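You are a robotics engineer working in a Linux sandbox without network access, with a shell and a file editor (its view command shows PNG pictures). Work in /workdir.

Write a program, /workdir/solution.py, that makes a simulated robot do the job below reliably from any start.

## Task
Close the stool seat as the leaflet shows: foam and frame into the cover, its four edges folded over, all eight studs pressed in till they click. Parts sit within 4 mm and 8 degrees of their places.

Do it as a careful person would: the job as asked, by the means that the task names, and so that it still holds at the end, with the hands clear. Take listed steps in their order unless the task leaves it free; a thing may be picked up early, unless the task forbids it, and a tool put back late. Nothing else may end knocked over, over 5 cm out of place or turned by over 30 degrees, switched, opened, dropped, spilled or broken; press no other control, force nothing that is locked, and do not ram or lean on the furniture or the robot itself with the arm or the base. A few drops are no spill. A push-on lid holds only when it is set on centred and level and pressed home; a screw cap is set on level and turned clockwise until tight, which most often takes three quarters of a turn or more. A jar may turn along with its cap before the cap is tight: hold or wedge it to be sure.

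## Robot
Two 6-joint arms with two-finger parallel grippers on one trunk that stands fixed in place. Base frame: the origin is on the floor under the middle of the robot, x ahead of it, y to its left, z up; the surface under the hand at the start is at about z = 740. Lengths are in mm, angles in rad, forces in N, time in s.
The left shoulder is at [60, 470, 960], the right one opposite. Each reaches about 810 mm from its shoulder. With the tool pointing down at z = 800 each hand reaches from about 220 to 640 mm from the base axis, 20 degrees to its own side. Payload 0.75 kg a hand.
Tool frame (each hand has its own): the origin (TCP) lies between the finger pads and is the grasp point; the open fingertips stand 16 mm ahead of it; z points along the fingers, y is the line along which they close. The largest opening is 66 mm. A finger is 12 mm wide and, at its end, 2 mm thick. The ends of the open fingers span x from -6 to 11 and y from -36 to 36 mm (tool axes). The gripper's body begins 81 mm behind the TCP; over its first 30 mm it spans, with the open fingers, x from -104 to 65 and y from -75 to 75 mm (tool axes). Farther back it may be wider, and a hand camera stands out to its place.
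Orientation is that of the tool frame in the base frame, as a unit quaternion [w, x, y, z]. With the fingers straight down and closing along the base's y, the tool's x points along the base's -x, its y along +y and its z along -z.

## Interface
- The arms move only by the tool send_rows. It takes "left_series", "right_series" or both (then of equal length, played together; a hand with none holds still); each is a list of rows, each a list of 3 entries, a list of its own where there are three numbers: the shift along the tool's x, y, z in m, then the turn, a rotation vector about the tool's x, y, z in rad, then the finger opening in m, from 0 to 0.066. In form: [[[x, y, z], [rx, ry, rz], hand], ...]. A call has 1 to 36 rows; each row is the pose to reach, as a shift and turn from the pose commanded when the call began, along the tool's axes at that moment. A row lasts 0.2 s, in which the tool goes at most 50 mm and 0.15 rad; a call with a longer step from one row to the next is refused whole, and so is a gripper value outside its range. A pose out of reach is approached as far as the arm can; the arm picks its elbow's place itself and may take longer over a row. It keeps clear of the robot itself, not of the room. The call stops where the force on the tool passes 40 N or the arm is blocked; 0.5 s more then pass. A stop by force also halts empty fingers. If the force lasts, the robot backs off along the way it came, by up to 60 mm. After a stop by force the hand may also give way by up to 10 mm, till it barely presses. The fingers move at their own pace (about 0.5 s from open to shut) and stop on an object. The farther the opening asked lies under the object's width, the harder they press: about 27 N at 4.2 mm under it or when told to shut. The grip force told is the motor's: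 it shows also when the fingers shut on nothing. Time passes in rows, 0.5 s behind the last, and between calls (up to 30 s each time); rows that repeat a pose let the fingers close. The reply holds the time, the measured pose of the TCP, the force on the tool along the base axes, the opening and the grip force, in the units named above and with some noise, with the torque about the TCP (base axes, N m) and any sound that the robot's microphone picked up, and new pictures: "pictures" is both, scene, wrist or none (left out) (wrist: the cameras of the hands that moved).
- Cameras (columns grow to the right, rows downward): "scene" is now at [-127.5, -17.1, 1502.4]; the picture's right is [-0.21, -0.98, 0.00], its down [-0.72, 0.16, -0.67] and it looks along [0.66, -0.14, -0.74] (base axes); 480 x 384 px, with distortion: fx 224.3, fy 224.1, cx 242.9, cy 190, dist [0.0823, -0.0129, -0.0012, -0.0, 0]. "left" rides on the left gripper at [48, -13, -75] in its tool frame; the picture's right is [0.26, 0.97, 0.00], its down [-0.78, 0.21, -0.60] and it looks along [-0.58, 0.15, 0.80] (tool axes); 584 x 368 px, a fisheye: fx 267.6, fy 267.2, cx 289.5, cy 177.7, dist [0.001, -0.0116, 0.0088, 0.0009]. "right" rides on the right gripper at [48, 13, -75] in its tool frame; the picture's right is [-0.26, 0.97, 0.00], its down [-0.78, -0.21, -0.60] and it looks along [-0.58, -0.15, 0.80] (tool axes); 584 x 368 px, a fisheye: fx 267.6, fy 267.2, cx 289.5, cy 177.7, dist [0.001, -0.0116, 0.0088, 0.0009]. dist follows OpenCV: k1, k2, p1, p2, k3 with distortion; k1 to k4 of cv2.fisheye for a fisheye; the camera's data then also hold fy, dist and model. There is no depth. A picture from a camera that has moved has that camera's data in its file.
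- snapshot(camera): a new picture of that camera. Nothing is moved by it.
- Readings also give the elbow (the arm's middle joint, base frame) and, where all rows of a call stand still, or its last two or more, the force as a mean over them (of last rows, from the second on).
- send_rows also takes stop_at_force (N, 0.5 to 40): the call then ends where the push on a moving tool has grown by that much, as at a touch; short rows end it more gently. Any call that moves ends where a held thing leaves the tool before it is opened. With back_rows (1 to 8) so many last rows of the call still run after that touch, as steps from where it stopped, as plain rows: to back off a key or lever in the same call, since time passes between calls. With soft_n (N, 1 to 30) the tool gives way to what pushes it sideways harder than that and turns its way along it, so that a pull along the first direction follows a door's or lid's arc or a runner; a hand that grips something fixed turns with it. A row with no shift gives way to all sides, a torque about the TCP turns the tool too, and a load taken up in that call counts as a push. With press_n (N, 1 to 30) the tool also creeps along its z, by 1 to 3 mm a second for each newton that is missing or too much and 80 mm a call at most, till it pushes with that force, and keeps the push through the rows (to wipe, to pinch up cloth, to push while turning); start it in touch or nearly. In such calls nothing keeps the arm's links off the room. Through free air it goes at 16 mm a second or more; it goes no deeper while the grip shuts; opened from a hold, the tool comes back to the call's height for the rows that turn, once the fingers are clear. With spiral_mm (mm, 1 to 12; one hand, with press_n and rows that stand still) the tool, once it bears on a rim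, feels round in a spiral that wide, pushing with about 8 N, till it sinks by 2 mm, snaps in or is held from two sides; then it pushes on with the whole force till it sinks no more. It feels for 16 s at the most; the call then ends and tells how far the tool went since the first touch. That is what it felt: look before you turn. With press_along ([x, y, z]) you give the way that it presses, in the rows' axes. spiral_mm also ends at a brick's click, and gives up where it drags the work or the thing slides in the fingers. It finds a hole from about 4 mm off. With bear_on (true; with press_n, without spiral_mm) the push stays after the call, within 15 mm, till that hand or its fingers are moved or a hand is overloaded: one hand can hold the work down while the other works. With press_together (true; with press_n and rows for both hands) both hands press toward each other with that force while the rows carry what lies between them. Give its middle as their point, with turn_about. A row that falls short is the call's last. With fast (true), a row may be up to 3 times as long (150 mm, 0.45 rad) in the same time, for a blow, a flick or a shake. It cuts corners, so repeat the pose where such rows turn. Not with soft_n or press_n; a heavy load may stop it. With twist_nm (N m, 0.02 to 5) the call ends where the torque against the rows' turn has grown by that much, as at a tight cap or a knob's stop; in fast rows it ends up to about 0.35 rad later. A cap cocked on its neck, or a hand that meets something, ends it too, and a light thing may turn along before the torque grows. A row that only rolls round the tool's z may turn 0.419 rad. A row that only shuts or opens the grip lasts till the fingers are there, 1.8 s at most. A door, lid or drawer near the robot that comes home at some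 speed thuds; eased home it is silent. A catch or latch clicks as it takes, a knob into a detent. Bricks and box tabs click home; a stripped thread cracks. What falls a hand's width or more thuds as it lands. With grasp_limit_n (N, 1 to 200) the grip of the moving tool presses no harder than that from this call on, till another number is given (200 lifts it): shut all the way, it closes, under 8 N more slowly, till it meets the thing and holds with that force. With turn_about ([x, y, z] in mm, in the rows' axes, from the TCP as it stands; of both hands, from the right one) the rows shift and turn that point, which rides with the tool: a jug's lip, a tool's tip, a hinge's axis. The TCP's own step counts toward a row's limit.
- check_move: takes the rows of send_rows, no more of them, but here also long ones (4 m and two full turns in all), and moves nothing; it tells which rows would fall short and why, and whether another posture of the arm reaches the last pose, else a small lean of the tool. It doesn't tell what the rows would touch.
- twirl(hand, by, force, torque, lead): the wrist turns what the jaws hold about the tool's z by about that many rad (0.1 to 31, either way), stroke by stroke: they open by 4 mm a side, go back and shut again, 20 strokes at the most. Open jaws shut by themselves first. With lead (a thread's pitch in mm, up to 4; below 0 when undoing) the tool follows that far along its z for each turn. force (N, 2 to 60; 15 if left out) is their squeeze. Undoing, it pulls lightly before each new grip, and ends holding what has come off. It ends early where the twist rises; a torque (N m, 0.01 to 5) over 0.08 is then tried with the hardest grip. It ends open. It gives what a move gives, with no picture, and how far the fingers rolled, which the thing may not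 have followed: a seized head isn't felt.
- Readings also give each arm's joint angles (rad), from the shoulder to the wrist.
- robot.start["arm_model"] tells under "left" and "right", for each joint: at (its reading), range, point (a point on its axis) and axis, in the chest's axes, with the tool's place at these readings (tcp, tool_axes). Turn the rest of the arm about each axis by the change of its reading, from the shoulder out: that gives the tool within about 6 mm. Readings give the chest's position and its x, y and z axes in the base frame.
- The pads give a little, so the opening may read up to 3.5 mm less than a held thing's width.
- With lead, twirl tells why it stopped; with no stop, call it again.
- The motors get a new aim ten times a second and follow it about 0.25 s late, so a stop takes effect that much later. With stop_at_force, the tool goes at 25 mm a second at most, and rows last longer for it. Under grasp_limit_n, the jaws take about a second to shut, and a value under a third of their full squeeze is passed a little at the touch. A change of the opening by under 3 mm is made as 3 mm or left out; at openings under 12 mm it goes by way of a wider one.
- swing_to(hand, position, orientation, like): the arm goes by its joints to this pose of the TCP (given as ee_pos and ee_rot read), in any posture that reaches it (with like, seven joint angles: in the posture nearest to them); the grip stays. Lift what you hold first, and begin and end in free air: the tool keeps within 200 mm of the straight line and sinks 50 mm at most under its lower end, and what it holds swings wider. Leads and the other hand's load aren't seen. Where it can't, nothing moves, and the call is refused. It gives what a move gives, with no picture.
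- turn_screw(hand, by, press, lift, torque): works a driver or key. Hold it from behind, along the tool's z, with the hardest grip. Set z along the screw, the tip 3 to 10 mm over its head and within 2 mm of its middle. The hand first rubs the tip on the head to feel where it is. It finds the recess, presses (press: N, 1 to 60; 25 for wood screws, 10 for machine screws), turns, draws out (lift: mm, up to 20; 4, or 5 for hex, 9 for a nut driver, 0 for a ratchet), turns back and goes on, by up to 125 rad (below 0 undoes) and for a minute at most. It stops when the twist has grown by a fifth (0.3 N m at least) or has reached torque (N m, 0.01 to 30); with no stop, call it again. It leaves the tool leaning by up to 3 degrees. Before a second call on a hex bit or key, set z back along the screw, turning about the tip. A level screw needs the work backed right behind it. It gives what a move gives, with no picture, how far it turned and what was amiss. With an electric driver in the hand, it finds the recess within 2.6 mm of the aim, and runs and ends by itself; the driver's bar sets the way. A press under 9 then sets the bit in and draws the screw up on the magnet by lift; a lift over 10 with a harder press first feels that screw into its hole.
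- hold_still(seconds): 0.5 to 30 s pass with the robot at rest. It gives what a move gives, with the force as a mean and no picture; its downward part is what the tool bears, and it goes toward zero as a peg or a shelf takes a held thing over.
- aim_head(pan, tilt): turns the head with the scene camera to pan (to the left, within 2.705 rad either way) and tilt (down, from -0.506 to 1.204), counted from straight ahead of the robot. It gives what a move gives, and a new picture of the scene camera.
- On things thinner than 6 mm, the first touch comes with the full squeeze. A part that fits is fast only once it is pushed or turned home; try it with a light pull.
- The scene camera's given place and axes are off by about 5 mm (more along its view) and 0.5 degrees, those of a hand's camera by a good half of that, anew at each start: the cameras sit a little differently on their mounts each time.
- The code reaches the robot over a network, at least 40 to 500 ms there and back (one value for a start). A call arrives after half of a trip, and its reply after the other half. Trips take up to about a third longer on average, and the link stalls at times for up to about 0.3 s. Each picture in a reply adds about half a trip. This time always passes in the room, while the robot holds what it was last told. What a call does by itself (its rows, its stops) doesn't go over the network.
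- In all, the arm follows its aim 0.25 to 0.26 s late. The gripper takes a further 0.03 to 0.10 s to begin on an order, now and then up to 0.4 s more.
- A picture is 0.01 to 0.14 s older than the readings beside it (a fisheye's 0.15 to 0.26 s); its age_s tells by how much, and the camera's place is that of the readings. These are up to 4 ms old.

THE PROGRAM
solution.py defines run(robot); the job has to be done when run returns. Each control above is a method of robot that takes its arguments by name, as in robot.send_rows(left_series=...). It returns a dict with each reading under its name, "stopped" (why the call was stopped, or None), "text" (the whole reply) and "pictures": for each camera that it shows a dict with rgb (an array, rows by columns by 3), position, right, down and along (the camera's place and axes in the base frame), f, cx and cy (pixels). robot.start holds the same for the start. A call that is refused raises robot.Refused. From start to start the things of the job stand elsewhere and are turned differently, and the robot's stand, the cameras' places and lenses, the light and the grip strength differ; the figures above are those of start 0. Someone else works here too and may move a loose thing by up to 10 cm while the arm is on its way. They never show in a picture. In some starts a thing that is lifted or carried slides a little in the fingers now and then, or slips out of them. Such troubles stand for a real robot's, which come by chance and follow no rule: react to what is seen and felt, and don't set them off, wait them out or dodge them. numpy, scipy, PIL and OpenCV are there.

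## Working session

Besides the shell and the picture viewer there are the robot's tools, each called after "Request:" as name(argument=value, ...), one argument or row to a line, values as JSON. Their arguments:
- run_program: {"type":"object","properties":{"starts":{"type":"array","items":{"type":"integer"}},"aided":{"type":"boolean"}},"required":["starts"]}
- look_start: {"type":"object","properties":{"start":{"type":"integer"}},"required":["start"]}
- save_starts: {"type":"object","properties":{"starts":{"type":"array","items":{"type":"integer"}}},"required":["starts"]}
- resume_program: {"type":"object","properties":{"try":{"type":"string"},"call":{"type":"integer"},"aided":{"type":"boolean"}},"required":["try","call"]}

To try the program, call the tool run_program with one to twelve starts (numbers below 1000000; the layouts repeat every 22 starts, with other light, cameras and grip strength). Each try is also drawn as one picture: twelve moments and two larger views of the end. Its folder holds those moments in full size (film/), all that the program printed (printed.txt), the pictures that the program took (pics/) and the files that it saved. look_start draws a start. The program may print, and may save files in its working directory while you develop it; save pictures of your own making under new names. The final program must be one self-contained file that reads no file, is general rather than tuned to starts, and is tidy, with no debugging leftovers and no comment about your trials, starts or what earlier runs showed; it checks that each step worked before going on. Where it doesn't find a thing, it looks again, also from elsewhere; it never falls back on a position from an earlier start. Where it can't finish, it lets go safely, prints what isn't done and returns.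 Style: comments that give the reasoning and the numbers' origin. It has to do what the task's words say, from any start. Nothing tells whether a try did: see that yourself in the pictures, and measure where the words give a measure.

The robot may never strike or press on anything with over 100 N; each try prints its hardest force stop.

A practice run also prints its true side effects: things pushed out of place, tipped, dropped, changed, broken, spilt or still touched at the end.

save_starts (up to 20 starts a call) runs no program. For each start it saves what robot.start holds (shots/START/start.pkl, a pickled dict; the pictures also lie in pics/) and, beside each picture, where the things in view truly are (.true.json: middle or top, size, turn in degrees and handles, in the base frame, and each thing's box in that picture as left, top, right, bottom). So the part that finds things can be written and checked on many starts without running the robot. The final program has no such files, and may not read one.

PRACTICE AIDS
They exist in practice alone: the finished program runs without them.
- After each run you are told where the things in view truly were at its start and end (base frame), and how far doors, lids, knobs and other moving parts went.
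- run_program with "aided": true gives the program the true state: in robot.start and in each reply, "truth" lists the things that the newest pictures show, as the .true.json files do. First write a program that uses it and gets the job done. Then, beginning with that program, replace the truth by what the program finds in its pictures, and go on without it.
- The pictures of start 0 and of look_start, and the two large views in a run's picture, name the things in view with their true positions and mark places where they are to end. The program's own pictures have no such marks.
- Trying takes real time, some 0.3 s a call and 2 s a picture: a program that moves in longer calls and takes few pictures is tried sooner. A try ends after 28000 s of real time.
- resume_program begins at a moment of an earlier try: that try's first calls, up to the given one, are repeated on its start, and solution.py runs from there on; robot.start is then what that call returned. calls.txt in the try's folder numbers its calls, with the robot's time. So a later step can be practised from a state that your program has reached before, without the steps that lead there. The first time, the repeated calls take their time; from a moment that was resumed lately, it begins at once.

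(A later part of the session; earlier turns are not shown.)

View /workdir/runs/002_start1/pics/000_scene.png

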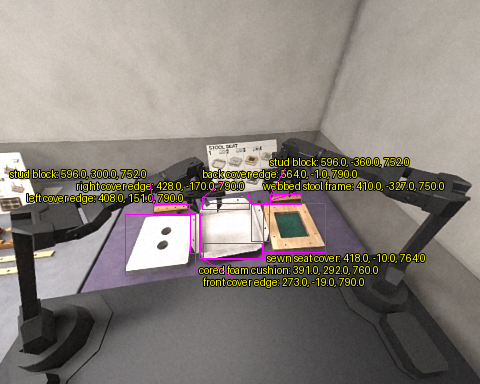

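```bash
cd /workdir; mkdir -p dev view; cat > dev/summ.py <<'E'
import json,glob,pickle,sys
for s in range(20):
    seen={}
    for c in ['scene','left','right']:
        d=json.load(open(f'shots/{s}/pics/000_{c}.true.json'))
        for t in d['things']:
            seen[(t['name'],tuple(t['centre']))]=t
    d=pickle.load(open(f'shots/{s}/start.pkl','rb'))
    print('==',s,d['left_ee_pos'],d['right_ee_pos'],d['chest position'],d['head pan, tilt'],d['pictures']['scene']['position'])
    for (n,c),t in sorted(seen.items()):
        if 'edge' in n: continue
        print('   ',n,c,t.get('size'),t.get('yaw'),t.get('tilt'))
E
python3 dev/summ.py
python3 -c "
from PIL import Image
for k in range(2):
  W=Image.new('RGB',(480*4,384*3))
  for i in range(10):
    W.paste(Image.open(f'shots/{i+10*k}/pics/000_scene.png'),(480*(i%4),384*(i//4)))
  W.save(f'view/scenes{k}.png')
"; python3 -c "import cv2,scipy,numpy;print(cv2.__version__,scipy.__version__,numpy.__version__)"; python3 -c "import mujoco"; python3 -c "import matplotlib"
```

```text
== 0 [370.7, 653.3, 939.9] [425.9, -249.2, 998.1] [-0.0, -0.1, 959.9] [-0.211, 0.834] [-127.5  -17.1 1502.4]
    cored foam cushion (388.0, 230.0, 760.0) [270.0, 240.0, 40.0] 6.0 0
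    long cleat (403.0, 772.0, 746.0) [236.0, 24.0, 12.0] -90.0 0
    notched rail (468.0, 685.0, 764.0) [117.0, 16.0, 48.0] -90.0 0
    seat stud (533.0, 244.0, 754.0) [20.0, 20.0, 28.0] 105.0 180
    seat stud (622.0, -252.0, 754.0) [20.0, 20.0, 28.0] 161.0 0
    seat stud (635.0, 194.0, 754.0) [20.0, 20.0, 28.0] 98.0 0
    seat stud (641.0, 48.0, 754.0) [20.0, 20.0, 28.0] -8.0 0
    seat stud (643.0, -310.0, 754.0) [20.0, 20.0, 28.0] 178.0 0
    seat stud (688.0, -388.0, 754.0) [20.0, 20.0, 28.0] 44.0 0
    seat stud (711.0, 295.0, 754.0) [20.0, 20.0, 28.0] 6.0 0
    seat stud (735.0, -474.0, 754.0) [20.0, 20.0, 28.0] -68.0 0
    sewn seat cover (382.0, -153.0, 764.0) [284.0, 254.0, 49.0] -88.0 0
    webbed stool frame (395.0, -487.0, 750.0) [272.0, 242.0, 20.0] -13.0 0
== 1 [346.9, 72.5, 1002.4] [357.6, -216.3, 1038.9] [0.0, 0.1, 960.1] [-0.122, 0.745] [-121.9  -10.4 1510. ]
    cored foam cushion (391.0, 292.0, 760.0) [270.0, 240.0, 40.0] -1.0 0
    seat stud (564.0, 260.0, 754.0) [20.0, 20.0, 28.0] -17.0 0
    seat stud (580.0, -196.0, 754.0) [20.0, 20.0, 28.0] -95.0 0
    seat stud (640.0, 139.0, 754.0) [20.0, 20.0, 28.0] 67.0 0
    seat stud (698.0, -532.0, 754.0) [20.0, 20.0, 28.0] -106.0 0
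    seat stud (713.0, -410.0, 754.0) [20.0, 20.0, 28.0] 43.0 0
    sewn seat cover (418.0, -10.0, 764.0) [284.0, 254.0, 49.0] -86.0 0
    stud block (596.0, -360.0, 752.0) [180.0, 40.0, 24.0] -90.0 0
    stud block (596.0, 300.0, 752.0) [180.0, 40.0, 24.0] -90.0 0
    webbed stool frame (410.0, -327.0, 750.0) [272.0, 242.0, 20.0] -2.0 0
== 2 [350.1, 55.6, 1002.0] [316.0, -160.5, 1063.3] [0.2, 0.2, 959.9] [0.003, 0.92] [-1.3050e+02  3.0000e-01  1.4957e+03]
    cored foam cushion (342.0, 335.0, 760.0) [270.0, 240.0, 40.0] 4.0 0
    seat stud (485.0, -509.0, 754.0) [20.0, 20.0, 28.0] -170.0 0
    seat stud (533.0, 174.0, 754.0) [20.0, 20.0, 28.0] 135.0 0
    seat stud (585.0, 94.0, 754.0) [20.0, 20.0, 28.0] 151.0 0
    seat stud (597.0, -220.0, 754.0) [20.0, 20.0, 28.0] 54.0 0
    seat stud (609.0, -174.0, 754.0) [20.0, 20.0, 28.0] 101.0 0
    seat stud (641.0, 206.0, 754.0) [20.0, 20.0, 28.0] 112.0 0
    seat stud (739.0, -346.0, 754.0) [20.0, 20.0, 28.0] -21.0 0
    sewn seat cover (402.0, -26.0, 764.0) [284.0, 254.0, 49.0] -97.0 0
    stud block (546.0, -360.0, 752.0) [180.0, 40.0, 24.0] -90.0 0
    stud block (546.0, 300.0, 752.0) [180.0, 40.0, 24.0] -90.0 0
    webbed stool frame (351.0, -339.0, 750.0) [272.0, 242.0, 20.0] -8.0 0
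== 3 [373.5, 654.4, 1038.6] [357.7, -216.0, 1050.9] [0.2, 0.0, 959.9] [-0.171, 1.009] [-137.1  -12.1 1489.1]
    cored foam cushion (360.0, 262.0, 760.0) [270.0, 240.0, 40.0] -4.0 0
    long cleat (353.0, 872.0, 746.0) [236.0, 24.0, 12.0] -90.0 0
    notched rail (418.0, 785.0, 764.0) [117.0, 16.0, 48.0] -90.0 0
    seat stud (554.0, 158.0, 754.0) [20.0, 20.0, 28.0] -42.0 0
    seat stud (606.0, -290.0, 754.0) [20.0, 20.0, 28.0] -31.0 0
    seat stud (613.0, 215.0, 754.0) [20.0, 20.0, 28.0] -160.0 0
    seat stud (614.0, 292.0, 754.0) [20.0, 20.0, 28.0] -133.0 0
    seat stud (621.0, -356.0, 754.0) [20.0, 20.0, 28.0] -108.0 0
    seat stud (689.0, 220.0, 754.0) [20.0, 20.0, 28.0] -39.0 0
    seat stud (692.0, -342.0, 754.0) [20.0, 20.0, 28.0] 0.0 0
    sewn seat cover (394.0, -57.0, 764.0) [284.0, 254.0, 49.0] -101.0 0
    stud block (546.0, -360.0, 752.0) [180.0, 40.0, 24.0] -90.0 0
    webbed stool frame (344.0, -415.0, 750.0) [272.0, 242.0, 20.0] -2.0 0
== 4 [361.3, 670.2, 971.8] [363.1, -207.2, 1043.1] [-0.1, -0.1, 960.0] [-0.117, 0.972] [-134.1   -8.4 1491.8]
    cored foam cushion (357.0, 266.0, 760.0) [270.0, 240.0, 40.0] -6.0 0
    long cleat (353.0, 872.0, 746.0) [236.0, 24.0, 12.0] -90.0 0
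    notched rail (418.0, 785.0, 764.0) [117.0, 16.0, 48.0] -90.0 0
    seat stud (472.0, -290.0, 754.0) [20.0, 20.0, 28.0] -70.0 0
    seat stud (580.0, -234.0, 754.0) [20.0, 20.0, 28.0] 90.0 0
    seat stud (616.0, -396.0, 754.0) [20.0, 20.0, 28.0] 83.0 0
    seat stud (672.0, 202.0, 754.0) [20.0, 20.0, 28.0] -21.0 0
    seat stud (710.0, 252.0, 754.0) [20.0, 20.0, 28.0] 4.0 0
    seat stud (745.0, 297.0, 754.0) [20.0, 20.0, 28.0] -15.0 0
    sewn seat cover (393.0, -56.0, 764.0) [284.0, 254.0, 49.0] -82.0 0
    stud block (546.0, -360.0, 752.0) [180.0, 40.0, 24.0] -90.0 0
    webbed stool frame (344.0, -467.0, 750.0) [272.0, 242.0, 20.0] 174.0 0
== 5 [346.4, 74.3, 976.4] [401.1, -291.8, 995.4] [-0.1, -0.1, 960.1] [-0.175, 0.937] [-132.6  -13.  1494.4]
    cored foam cushion (358.0, 252.0, 760.0) [270.0, 240.0, 40.0] 1.0 0
    seat stud (419.0, 413.0, 754.0) [20.0, 20.0, 28.0] -101.0 0
    seat stud (505.0, 193.0, 754.0) [20.0, 20.0, 28.0] 175.0 180
    seat stud (546.0, 142.0, 754.0) [20.0, 20.0, 28.0] -169.0 0
    seat stud (603.0, -203.0, 754.0) [20.0, 20.0, 28.0] -97.0 0
    seat stud (612.0, -363.0, 754.0) [20.0, 20.0, 28.0] 164.0 0
    seat stud (616.0, 126.0, 754.0) [20.0, 20.0, 28.0] 36.0 0
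    seat stud (691.0, -310.0, 754.0) [20.0, 20.0, 28.0] -27.0 0
    sewn seat cover (395.0, -44.0, 764.0) [284.0, 254.0, 49.0] -87.0 0
    stud block (546.0, -360.0, 752.0) [180.0, 40.0, 24.0] -90.0 0
    stud block (564.0, 286.0, 752.0) [180.0, 40.0, 24.0] -85.0 0
    webbed stool frame (350.0, -344.0, 750.0) [272.0, 242.0, 20.0] -5.0 0
== 6 [353.6, 12.8, 979.9] [441.0, -373.1, 1042.0] [-0.0, -0.0, 960.0] [-0.119, 0.946] [-132.5   -8.8 1493.7]
    cored foam cushion (352.0, 225.0, 760.0) [270.0, 240.0, 40.0] 5.0 0
    seat stud (555.0, 129.0, 754.0) [20.0, 20.0, 28.0] 94.0 0
    seat stud (571.0, -146.0, 754.0) [20.0, 20.0, 28.0] 77.0 0
    seat stud (580.0, -302.0, 754.0) [20.0, 20.0, 28.0] 74.0 0
    seat stud (604.0, -395.0, 754.0) [20.0, 20.0, 28.0] -162.0 180
    seat stud (605.0, 276.0, 754.0) [20.0, 20.0, 28.0] -161.0 0
    seat stud (625.0, -399.0, 754.0) [20.0, 20.0, 28.0] 81.0 0
    seat stud (728.0, 268.0, 754.0) [20.0, 20.0, 28.0] 87.0 0
    sewn seat cover (378.0, -67.0, 764.0) [284.0, 254.0, 49.0] -91.0 0
    stud block (545.0, -429.0, 752.0) [180.0, 40.0, 24.0] -78.0 0
    stud block (546.0, 250.0, 752.0) [180.0, 40.0, 24.0] -90.0 0
    webbed stool frame (326.0, -389.0, 750.0) [272.0, 242.0, 20.0] -3.0 0
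== 7 [345.5, 76.0, 982.9] [387.9, -224.7, 994.3] [-0.1, 0.0, 959.9] [0.026, 1.086] [-141.2    1.7 1483.9]
    cored foam cushion (339.0, 360.0, 760.0) [270.0, 240.0, 40.0] 172.0 0
    seat stud (424.0, -225.0, 754.0) [20.0, 20.0, 28.0] -23.0 0
    seat stud (594.0, -175.0, 754.0) [20.0, 20.0, 28.0] 155.0 0
    seat stud (598.0, 219.0, 754.0) [20.0, 20.0, 28.0] -80.0 0
    seat stud (614.0, 283.0, 754.0) [20.0, 20.0, 28.0] -157.0 0
    seat stud (617.0, -333.0, 754.0) [20.0, 20.0, 28.0] 146.0 180
    seat stud (643.0, -380.0, 754.0) [20.0, 20.0, 28.0] -162.0 0
    sewn seat cover (376.0, 13.0, 764.0) [284.0, 254.0, 49.0] -95.0 0
    stud block (546.0, 300.0, 752.0) [180.0, 40.0, 24.0] -90.0 0
    stud block (556.0, -370.0, 752.0) [180.0, 40.0, 24.0] -87.0 0
    webbed stool frame (332.0, -383.0, 750.0) [272.0, 242.0, 20.0] 2.0 0
== 8 [368.4, 664.1, 1049.2] [365.2, -202.8, 1019.3] [0.2, -0.1, 959.9] [-0.14, 0.92] [-131.1  -10.7 1495.7]
    cored foam cushion (387.0, 305.0, 760.0) [270.0, 240.0, 40.0] 7.0 0
    long cleat (403.0, 872.0, 746.0) [236.0, 24.0, 12.0] -90.0 0
    notched rail (468.0, 785.0, 764.0) [117.0, 16.0, 48.0] -90.0 0
    seat stud (533.0, -395.0, 750.0) [20.0, 20.0, 28.0] 88.0 90
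    seat stud (639.0, -414.0, 754.0) [20.0, 20.0, 28.0] -101.0 0
    seat stud (643.0, -177.0, 754.0) [20.0, 20.0, 28.0] -118.0 0
    seat stud (721.0, 304.0, 754.0) [20.0, 20.0, 28.0] -158.0 0
    seat stud (750.0, -403.0, 754.0) [20.0, 20.0, 28.0] 82.0 0
    sewn seat cover (461.0, -52.0, 764.0) [284.0, 254.0, 49.0] -89.0 0
    stud block (577.0, -386.0, 752.0) [180.0, 40.0, 24.0] -97.0 0
    webbed stool frame (377.0, -413.0, 750.0) [272.0, 242.0, 20.0] -2.0 0
== 9 [399.4, 122.1, 956.7] [368.7, -198.1, 983.8] [-0.0, -0.1, 960.1] [-0.014, 1.047] [-1.3860e+02 -1.0000e+00  1.4864e+03]
    cored foam cushion (376.0, 300.0, 760.0) [270.0, 240.0, 40.0] 1.0 0
    seat stud (572.0, 327.0, 762.0) [20.0, 20.0, 28.0] 86.0 3
    seat stud (584.0, -280.0, 754.0) [20.0, 20.0, 28.0] 27.0 0
    seat stud (601.0, 9.0, 754.0) [20.0, 20.0, 28.0] -119.0 0
    seat stud (637.0, -47.0, 754.0) [20.0, 20.0, 28.0] -14.0 0
    seat stud (654.0, 384.0, 754.0) [20.0, 20.0, 28.0] 97.0 0
    seat stud (658.0, -346.0, 754.0) [20.0, 20.0, 28.0] -41.0 0
    seat stud (725.0, 311.0, 754.0) [20.0, 20.0, 28.0] -6.0 0
    sewn seat cover (395.0, -94.0, 764.0) [284.0, 254.0, 49.0] -93.0 0
    stud block (596.0, -410.0, 752.0) [180.0, 40.0, 24.0] -90.0 0
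    stud block (596.0, 250.0, 752.0) [180.0, 40.0, 24.0] -90.0 0
    webbed stool frame (410.0, -427.0, 750.0) [272.0, 242.0, 20.0] 1.0 0
== 10 [382.5, 169.7, 980.7] [363.8, -206.2, 1011.6] [0.1, -0.0, 959.9] [-0.066, 0.796] [-123.9   -5.4 1505.6]
    cored foam cushion (338.0, 346.0, 760.0) [270.0, 240.0, 40.0] -5.0 0
    leaflet (747.0, 10.0, 873.0) [420.0, 193.0, 265.0] -91.0 0
    seat stud (493.0, 167.0, 754.0) [20.0, 20.0, 28.0] 109.0 0
    seat stud (579.0, -133.0, 754.0) [20.0, 20.0, 28.0] 109.0 0
    seat stud (611.0, -210.0, 754.0) [20.0, 20.0, 28.0] 163.0 0
    seat stud (637.0, 295.0, 754.0) [20.0, 20.0, 28.0] 166.0 0
    seat stud (651.0, 337.0, 754.0) [20.0, 20.0, 28.0] -11.0 0
    seat stud (658.0, -322.0, 754.0) [20.0, 20.0, 28.0] -25.0 0
    sewn seat cover (376.0, -21.0, 764.0) [284.0, 254.0, 49.0] -87.0 0
    stud block (546.0, -360.0, 752.0) [180.0, 40.0, 24.0] -90.0 0
    stud block (546.0, 300.0, 752.0) [180.0, 40.0, 24.0] -90.0 0
    webbed stool frame (338.0, -387.0, 750.0) [272.0, 242.0, 20.0] -4.0 0
== 11 [374.4, 647.8, 965.6] [386.1, -344.8, 988.7] [0.1, -0.1, 959.9] [0.014, 1.016] [-1.3650e+02  9.0000e-01  1.4886e+03]
    cored foam cushion (403.0, 260.0, 760.0) [270.0, 240.0, 40.0] 8.0 0
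    leaflet (691.0, -75.0, 873.0) [420.0, 193.0, 265.0] -92.0 0
    long cleat (403.0, 822.0, 746.0) [236.0, 24.0, 12.0] -90.0 0
    notched rail (468.0, 735.0, 764.0) [117.0, 16.0, 48.0] -90.0 0
    seat stud (637.0, -559.0, 754.0) [20.0, 20.0, 28.0] -135.0 0
    seat stud (675.0, -368.0, 754.0) [20.0, 20.0, 28.0] 46.0 0
    seat stud (695.0, -549.0, 754.0) [20.0, 20.0, 28.0] -50.0 0
    seat stud (738.0, 324.0, 754.0) [20.0, 20.0, 28.0] -102.0 0
    seat stud (749.0, -329.0, 754.0) [20.0, 20.0, 28.0] -42.0 0
    sewn seat cover (378.0, -65.0, 764.0) [284.0, 254.0, 49.0] -92.0 0
    stud block (596.0, -410.0, 752.0) [180.0, 40.0, 24.0] -90.0 0
    webbed stool frame (403.0, -382.0, 750.0) [272.0, 242.0, 20.0] -2.0 0
== 12 [372.0, 656.9, 1037.6] [344.6, -237.2, 1028.9] [0.0, 0.1, 959.9] [-0.014, 0.979] [-1.3410e+02 -1.0000e+00  1.4914e+03]
    cored foam cushion (379.0, 298.0, 760.0) [270.0, 240.0, 40.0] 100.0 0
    long cleat (403.0, 822.0, 746.0) [236.0, 24.0, 12.0] -90.0 0
    notched rail (468.0, 735.0, 764.0) [117.0, 16.0, 48.0] -90.0 0
    seat stud (615.0, 387.0, 754.0) [20.0, 20.0, 28.0] 119.0 0
    seat stud (646.0, -411.0, 754.0) [20.0, 20.0, 28.0] -98.0 0
    seat stud (659.0, -471.0, 754.0) [20.0, 20.0, 28.0] 36.0 0
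    seat stud (713.0, -420.0, 754.0) [20.0, 20.0, 28.0] 82.0 0
    seat stud (774.0, -322.0, 754.0) [20.0, 20.0, 28.0] 87.0 0
    sewn seat cover (420.0, -38.0, 764.0) [284.0, 254.0, 49.0] 101.0 0
    stud block (596.0, -410.0, 752.0) [180.0, 40.0, 24.0] -90.0 0
    webbed stool frame (385.0, -383.0, 750.0) [272.0, 242.0, 20.0] 6.0 0
== 13 [327.0, 137.1, 997.1] [367.5, -199.3, 1020.0] [0.0, 0.1, 960.1] [-0.101, 1.025] [-137.3   -7.1 1488.1]
    cored foam cushion (350.0, 349.0, 760.0) [270.0, 240.0, 40.0] 5.0 0
    seat stud (444.0, -503.0, 754.0) [20.0, 20.0, 28.0] -151.0 0
    seat stud (555.0, -214.0, 754.0) [20.0, 20.0, 28.0] -75.0 0
    seat stud (557.0, 160.0, 754.0) [20.0, 20.0, 28.0] 128.0 0
    seat stud (629.0, -308.0, 754.0) [20.0, 20.0, 28.0] 122.0 0
    seat stud (670.0, -375.0, 754.0) [20.0, 20.0, 28.0] -61.0 0
    seat stud (676.0, 377.0, 754.0) [20.0, 20.0, 28.0] -17.0 0
    seat stud (682.0, 250.0, 754.0) [20.0, 20.0, 28.0] -131.0 0
    sewn seat cover (364.0, 16.0, 764.0) [284.0, 254.0, 49.0] -90.0 0
    stud block (546.0, -360.0, 752.0) [180.0, 40.0, 24.0] -90.0 0
    stud block (546.0, 300.0, 752.0) [180.0, 40.0, 24.0] -90.0 0
    webbed stool frame (365.0, -323.0, 750.0) [272.0, 242.0, 20.0] -2.0 0
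== 14 [346.6, 72.1, 1013.2] [381.0, -252.8, 984.2] [0.0, 0.0, 960.0] [-0.093, 0.932] [-131.5   -7.  1494.8]
    cored foam cushion (362.0, 359.0, 760.0) [270.0, 240.0, 40.0] -7.0 0
    seat stud (505.0, -201.0, 754.0) [20.0, 20.0, 28.0] -27.0 0
    seat stud (588.0, 136.0, 754.0) [20.0, 20.0, 28.0] -154.0 0
    seat stud (610.0, 261.0, 754.0) [20.0, 20.0, 28.0] 48.0 0
    seat stud (699.0, -370.0, 754.0) [20.0, 20.0, 28.0] -91.0 0
    sewn seat cover (389.0, -16.0, 764.0) [284.0, 254.0, 49.0] -84.0 0
    stud block (546.0, -360.0, 752.0) [180.0, 40.0, 24.0] -90.0 0
    stud block (546.0, 300.0, 752.0) [180.0, 40.0, 24.0] -90.0 0
    webbed stool frame (335.0, -348.0, 750.0) [272.0, 242.0, 20.0] -3.0 0
== 15 [283.5, 61.4, 1073.0] [377.8, -268.5, 1014.8] [0.1, -0.1, 960.2] [0.03, 1.021] [-136.8    2.2 1488.3]
    cored foam cushion (357.0, 315.0, 760.0) [270.0, 240.0, 40.0] 89.0 0
    leaflet (748.0, -98.0, 873.0) [420.0, 193.0, 265.0] -85.0 0
    seat stud (519.0, 317.0, 762.0) [20.0, 20.0, 28.0] 18.0 1
    seat stud (592.0, -22.0, 754.0) [20.0, 20.0, 28.0] 3.0 0
    seat stud (593.0, 389.0, 754.0) [20.0, 20.0, 28.0] 105.0 0
    seat stud (599.0, -124.0, 754.0) [20.0, 20.0, 28.0] 7.0 0
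    seat stud (671.0, 228.0, 754.0) [20.0, 20.0, 28.0] 83.0 0
    seat stud (699.0, -440.0, 754.0) [20.0, 20.0, 28.0] 5.0 0
    seat stud (726.0, 245.0, 754.0) [20.0, 20.0, 28.0] -38.0 0
    sewn seat cover (376.0, -30.0, 764.0) [284.0, 254.0, 49.0] -94.0 0
    stud block (546.0, -360.0, 752.0) [180.0, 40.0, 24.0] -90.0 0
    webbed stool frame (341.0, -367.0, 750.0) [272.0, 242.0, 20.0] 6.0 0
== 16 [374.4, 647.2, 944.9] [357.2, -218.1, 1072.8] [0.1, 0.1, 960.0] [-0.065, 0.84] [-126.1   -5.1 1502. ]
    cored foam cushion (393.0, 264.0, 760.0) [270.0, 240.0, 40.0] -10.0 0
    long cleat (403.0, 822.0, 746.0) [236.0, 24.0, 12.0] -90.0 0
    notched rail (468.0, 735.0, 764.0) [117.0, 16.0, 48.0] -90.0 0
    seat stud (648.0, -202.0, 754.0) [20.0, 20.0, 28.0] -116.0 0
    seat stud (736.0, -414.0, 754.0) [20.0, 20.0, 28.0] 89.0 0
    seat stud (786.0, -364.0, 754.0) [20.0, 20.0, 28.0] -153.0 0
    sewn seat cover (376.0, -111.0, 764.0) [284.0, 254.0, 49.0] -96.0 0
    stud block (596.0, -410.0, 752.0) [180.0, 40.0, 24.0] -90.0 0
    webbed stool frame (384.0, -453.0, 750.0) [272.0, 242.0, 20.0] 3.0 0
== 17 [376.6, 649.2, 1036.5] [330.0, -256.9, 1086.3] [0.1, -0.1, 959.9] [-0.115, 0.874] [-128.3   -9.1 1499.2]
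    cored foam cushion (376.0, 311.0, 760.0) [270.0, 240.0, 40.0] -1.0 0
    long cleat (403.0, 822.0, 746.0) [236.0, 24.0, 12.0] -90.0 0
    notched rail (468.0, 735.0, 764.0) [117.0, 16.0, 48.0] -90.0 0
    seat stud (532.0, 281.0, 754.0) [20.0, 20.0, 28.0] 28.0 180
    seat stud (579.0, -253.0, 754.0) [20.0, 20.0, 28.0] -41.0 0
    seat stud (594.0, -541.0, 754.0) [20.0, 20.0, 28.0] 13.0 0
    seat stud (596.0, -39.0, 754.0) [20.0, 20.0, 28.0] 89.0 0
    seat stud (681.0, -281.0, 754.0) [20.0, 20.0, 28.0] 63.0 0
    seat stud (749.0, -305.0, 754.0) [20.0, 20.0, 28.0] 87.0 0
    sewn seat cover (393.0, -86.0, 764.0) [284.0, 254.0, 49.0] -93.0 0
    stud block (596.0, -410.0, 752.0) [180.0, 40.0, 24.0] -90.0 0
    webbed stool frame (399.0, -381.0, 750.0) [272.0, 242.0, 20.0] -4.0 0
== 18 [348.4, 66.1, 1020.3] [355.8, -220.2, 1048.4] [-0.1, -0.0, 960.0] [-0.038, 0.904] [-129.6   -3.  1496.9]
    cored foam cushion (361.0, 351.0, 760.0) [270.0, 240.0, 40.0] 2.0 0
    seat stud (421.0, 183.0, 754.0) [20.0, 20.0, 28.0] 140.0 0
    seat stud (495.0, 190.0, 754.0) [20.0, 20.0, 28.0] 13.0 0
    seat stud (519.0, -237.0, 754.0) [20.0, 20.0, 28.0] 46.0 0
    seat stud (612.0, 186.0, 754.0) [20.0, 20.0, 28.0] -65.0 0
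    seat stud (645.0, -454.0, 754.0) [20.0, 20.0, 28.0] 35.0 0
    seat stud (652.0, -375.0, 754.0) [20.0, 20.0, 28.0] -142.0 0
    seat stud (673.0, 202.0, 754.0) [20.0, 20.0, 28.0] 88.0 0
    seat stud (709.0, -472.0, 754.0) [20.0, 20.0, 28.0] 165.0 0
    sewn seat cover (371.0, -11.0, 764.0) [284.0, 254.0, 49.0] -95.0 0
    stud block (546.0, -360.0, 752.0) [180.0, 40.0, 24.0] -90.0 0
    webbed stool frame (331.0, -330.0, 750.0) [272.0, 242.0, 20.0] -5.0 0
== 19 [281.7, 69.2, 1063.0] [359.8, -213.4, 1007.0] [-0.1, 0.1, 960.1] [-0.002, 0.801] [-1.2400e+02 -1.0000e-01  1.5053e+03]
    cored foam cushion (386.0, 315.0, 760.0) [270.0, 240.0, 40.0] 6.0 0
    seat stud (572.0, -187.0, 754.0) [20.0, 20.0, 28.0] -25.0 0
    seat stud (594.0, -143.0, 754.0) [20.0, 20.0, 28.0] -81.0 0
    seat stud (594.0, 190.0, 754.0) [20.0, 20.0, 28.0] -132.0 0
    seat stud (595.0, 210.0, 754.0) [20.0, 20.0, 28.0] -169.0 180
    seat stud (695.0, -337.0, 754.0) [20.0, 20.0, 28.0] 34.0 0
    seat stud (719.0, 290.0, 754.0) [20.0, 20.0, 28.0] 99.0 0
    seat stud (778.0, -376.0, 754.0) [20.0, 20.0, 28.0] -76.0 0
    sewn seat cover (394.0, -64.0, 764.0) [284.0, 254.0, 49.0] -92.0 0
    stud block (596.0, -360.0, 752.0) [180.0, 40.0, 24.0] -90.0 0
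    webbed stool frame (381.0, -400.0, 750.0) [272.0, 242.0, 20.0] -1.0 0
4.12.0 1.16.1 2.3.5Traceback (most recent call last):
  File "<string>", line 1, in <module>
    import matplotlib
ModuleNotFoundError: No module named 'matplotlib'
```

View /workdir/view/scenes0.png

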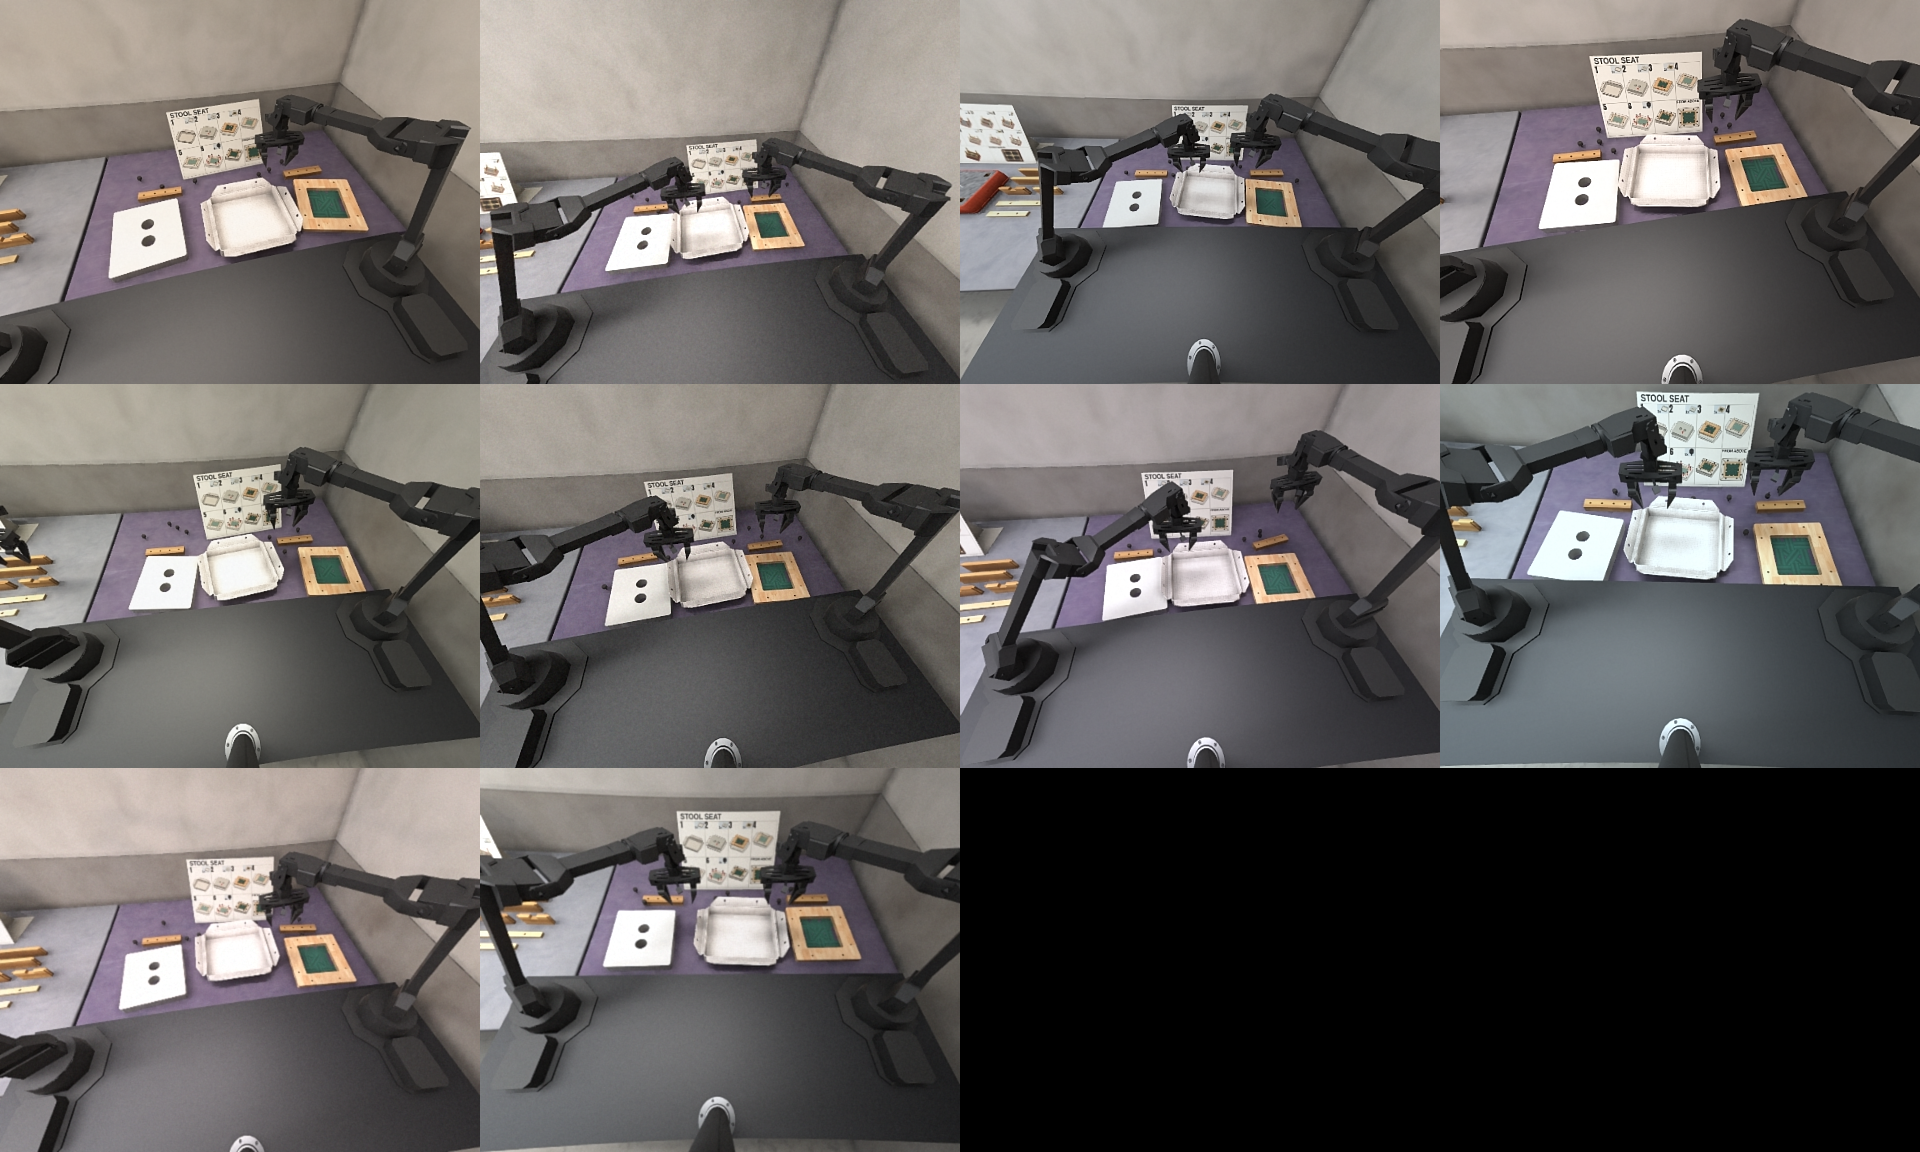

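```bash
cd /workdir; python3 -c "
from PIL import Image
W=Image.new('RGB',(584*3,368*4))
for i in range(12):
    W.paste(Image.open(f'shots/{i+1}/pics/000_right.png'),(584*(i%3),368*(i//3)))
W.save(f'view/rights.png')
im=Image.open('shots/3/pics/000_scene.png').crop((90,40,400,220)).resize((1550,900),Image.LANCZOS); im.save('view/a.png')
"
```

```text
(no output)
```

View /workdir/view/rights.png

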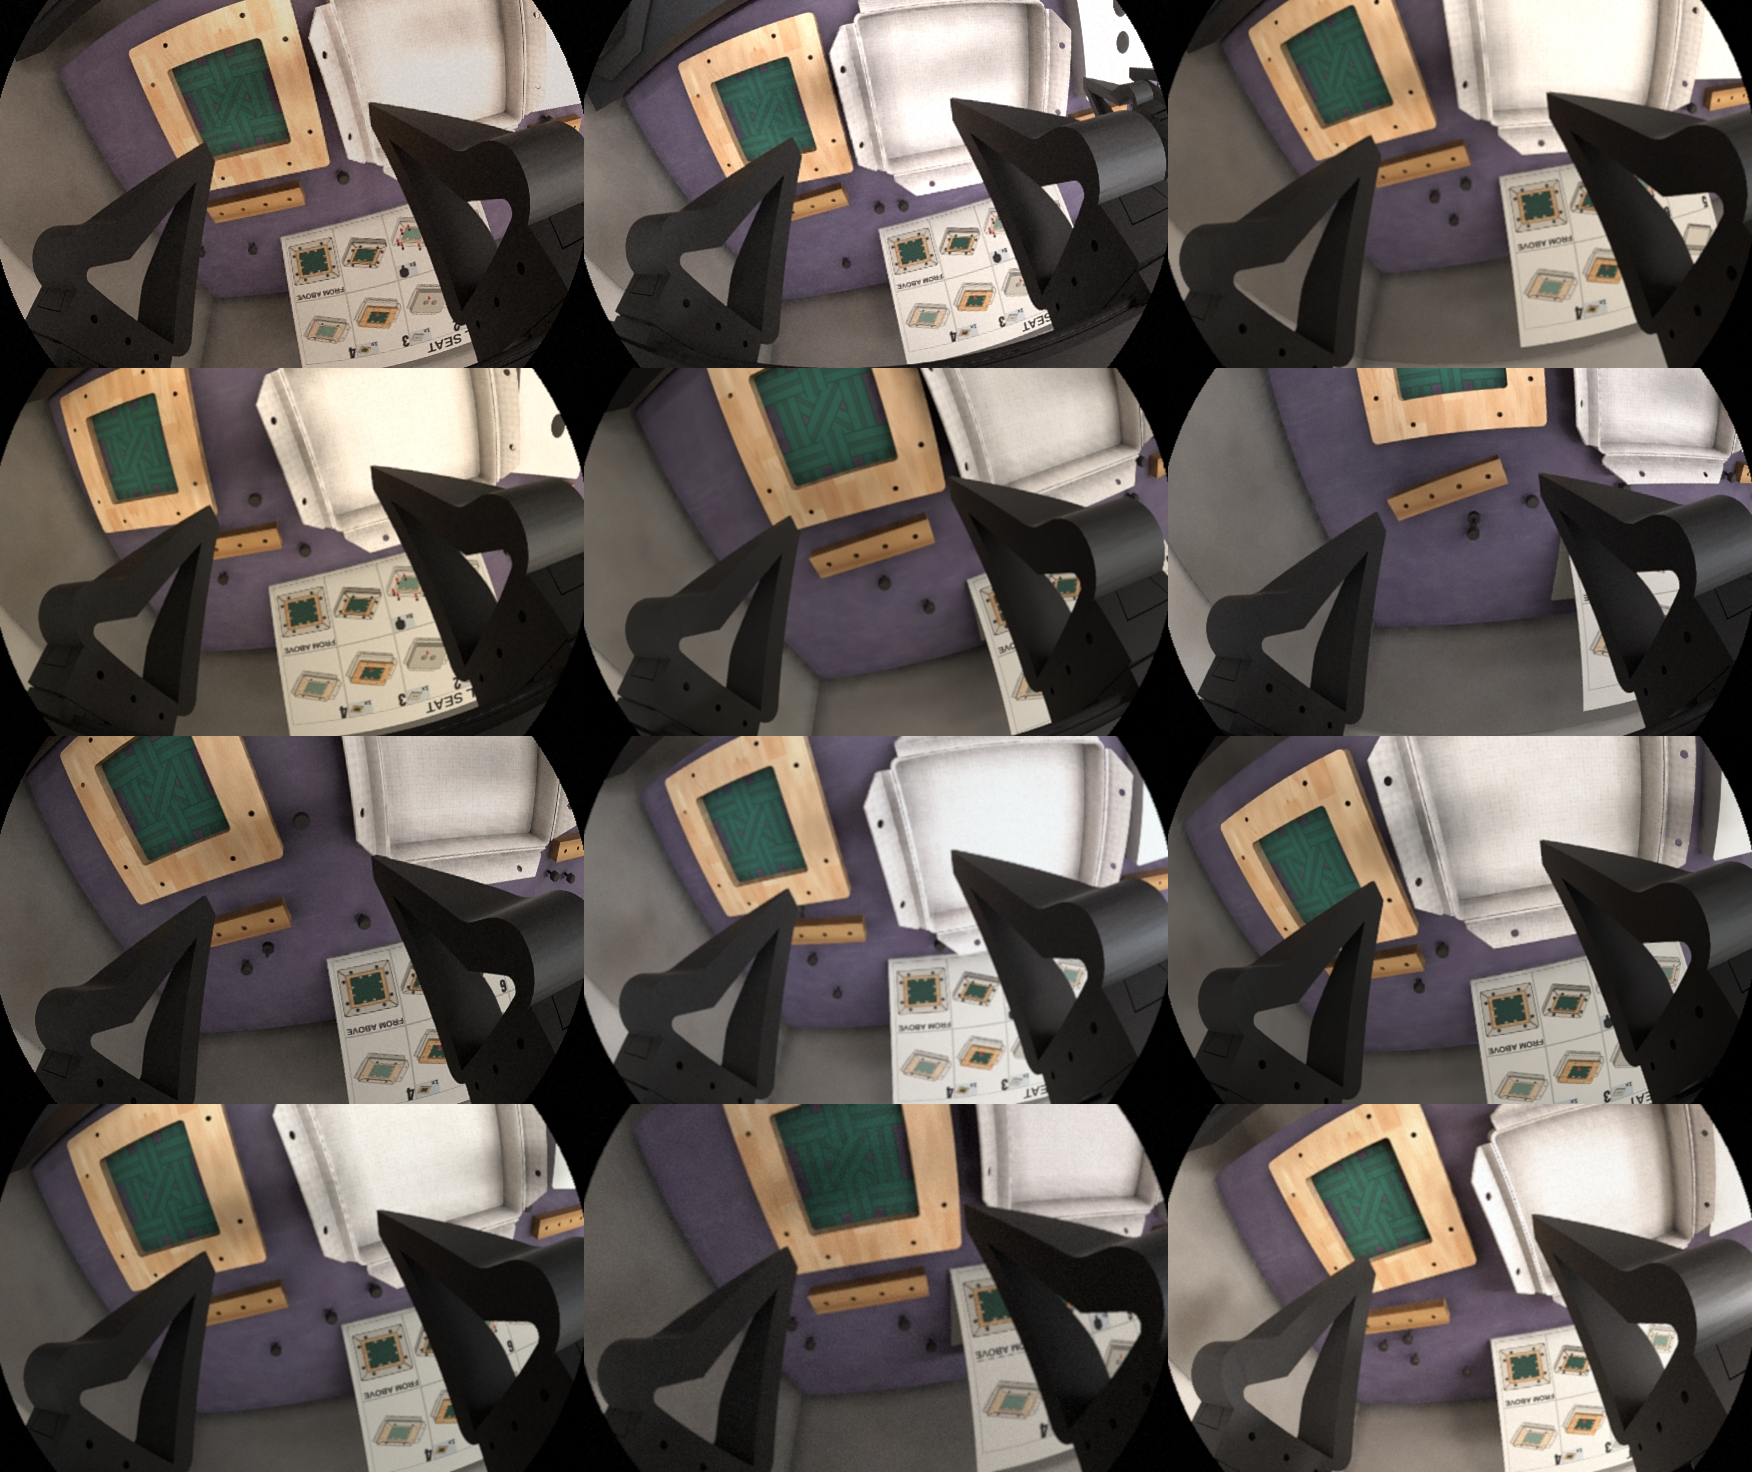

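View /workdir/view/a.png

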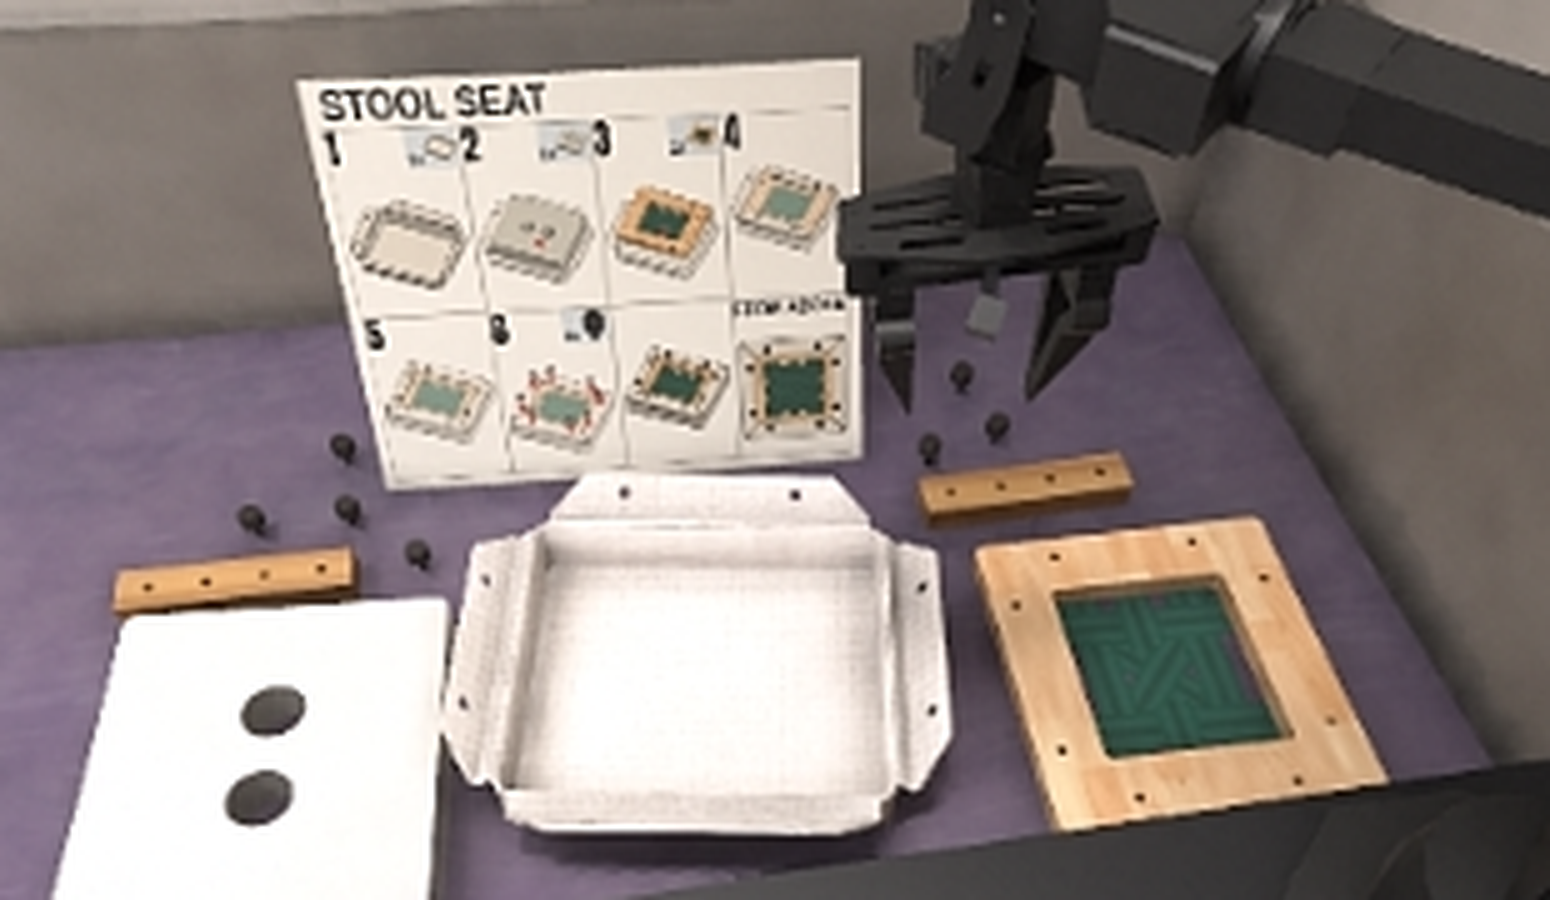

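```bash
cd /workdir; cat > solution.py <<'E'
import numpy as np, pickle, os, sys
from scipy.spatial.transform import Rotation as Rot
def quat(R):
    x,y,z,w=Rot.from_matrix(R).as_quat(); return [float(w),float(x),float(y),float(z)]
def mat(q): return Rot.from_quat([q[1],q[2],q[3],q[0]]).as_matrix()
DOWN=np.diag([-1.,1,-1])
def ori(yaw=0,tilt=0,tdir=None):
    # tool leaning so that the tip points toward tdir (deg)
    if tdir is None: tdir=yaw
    a=np.radians(tdir)
    ax=np.array([np.sin(a),-np.cos(a),0])
    return Rot.from_rotvec(ax*np.radians(tilt)).as_matrix()@Rot.from_euler('z',yaw,degrees=True).as_matrix()@DOWN
def run(robot):
    print(os.getcwd(), sys.path, os.path.exists('/workdir/dev'))
    log=[]
    def sw(h,p,R,shot=True):
        try:
            r=robot.swing_to(hand=h,position=[float(v) for v in p],orientation=quat(R))
        except robot.Refused as e:
            print('refused',p,e); return
        print('SWING',h,p,np.round(quat(R),3)); print(r['text']); print([k for k in r])
        if shot:
            r=robot.send_rows(**{h+'_series':[[[0,0,0],[0,0,0],0.066]]*3},pictures='both')
            print(r['text']); log.append(r)
    sw('right',[560,-120,950],ori(15,35))
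    sw('right',[600,-140,900],ori(15,35))
    sw('right',[590,-200,880],ori(15,35))
    sw('right',[600,-300,800],ori(15,15))
    sw('right',[370,-400,880],ori(0,0))
    sw('right',[320,-400,810],ori(0,20))
    sw('right',[380,-120,920],ori(45,0))
    sw('right',[420,-100,850],ori(45,10))
    sw('right',[300,-400,1000],ori(0,0))
    sw('left',[370,260,880],ori(0,0))
    sw('left',[330,260,820],ori(0,10))
    sw('left',[520,190,800],ori(-30,30))
    pickle.dump(log,open('log.pkl','wb'))
E
```

```text
(no output)
```

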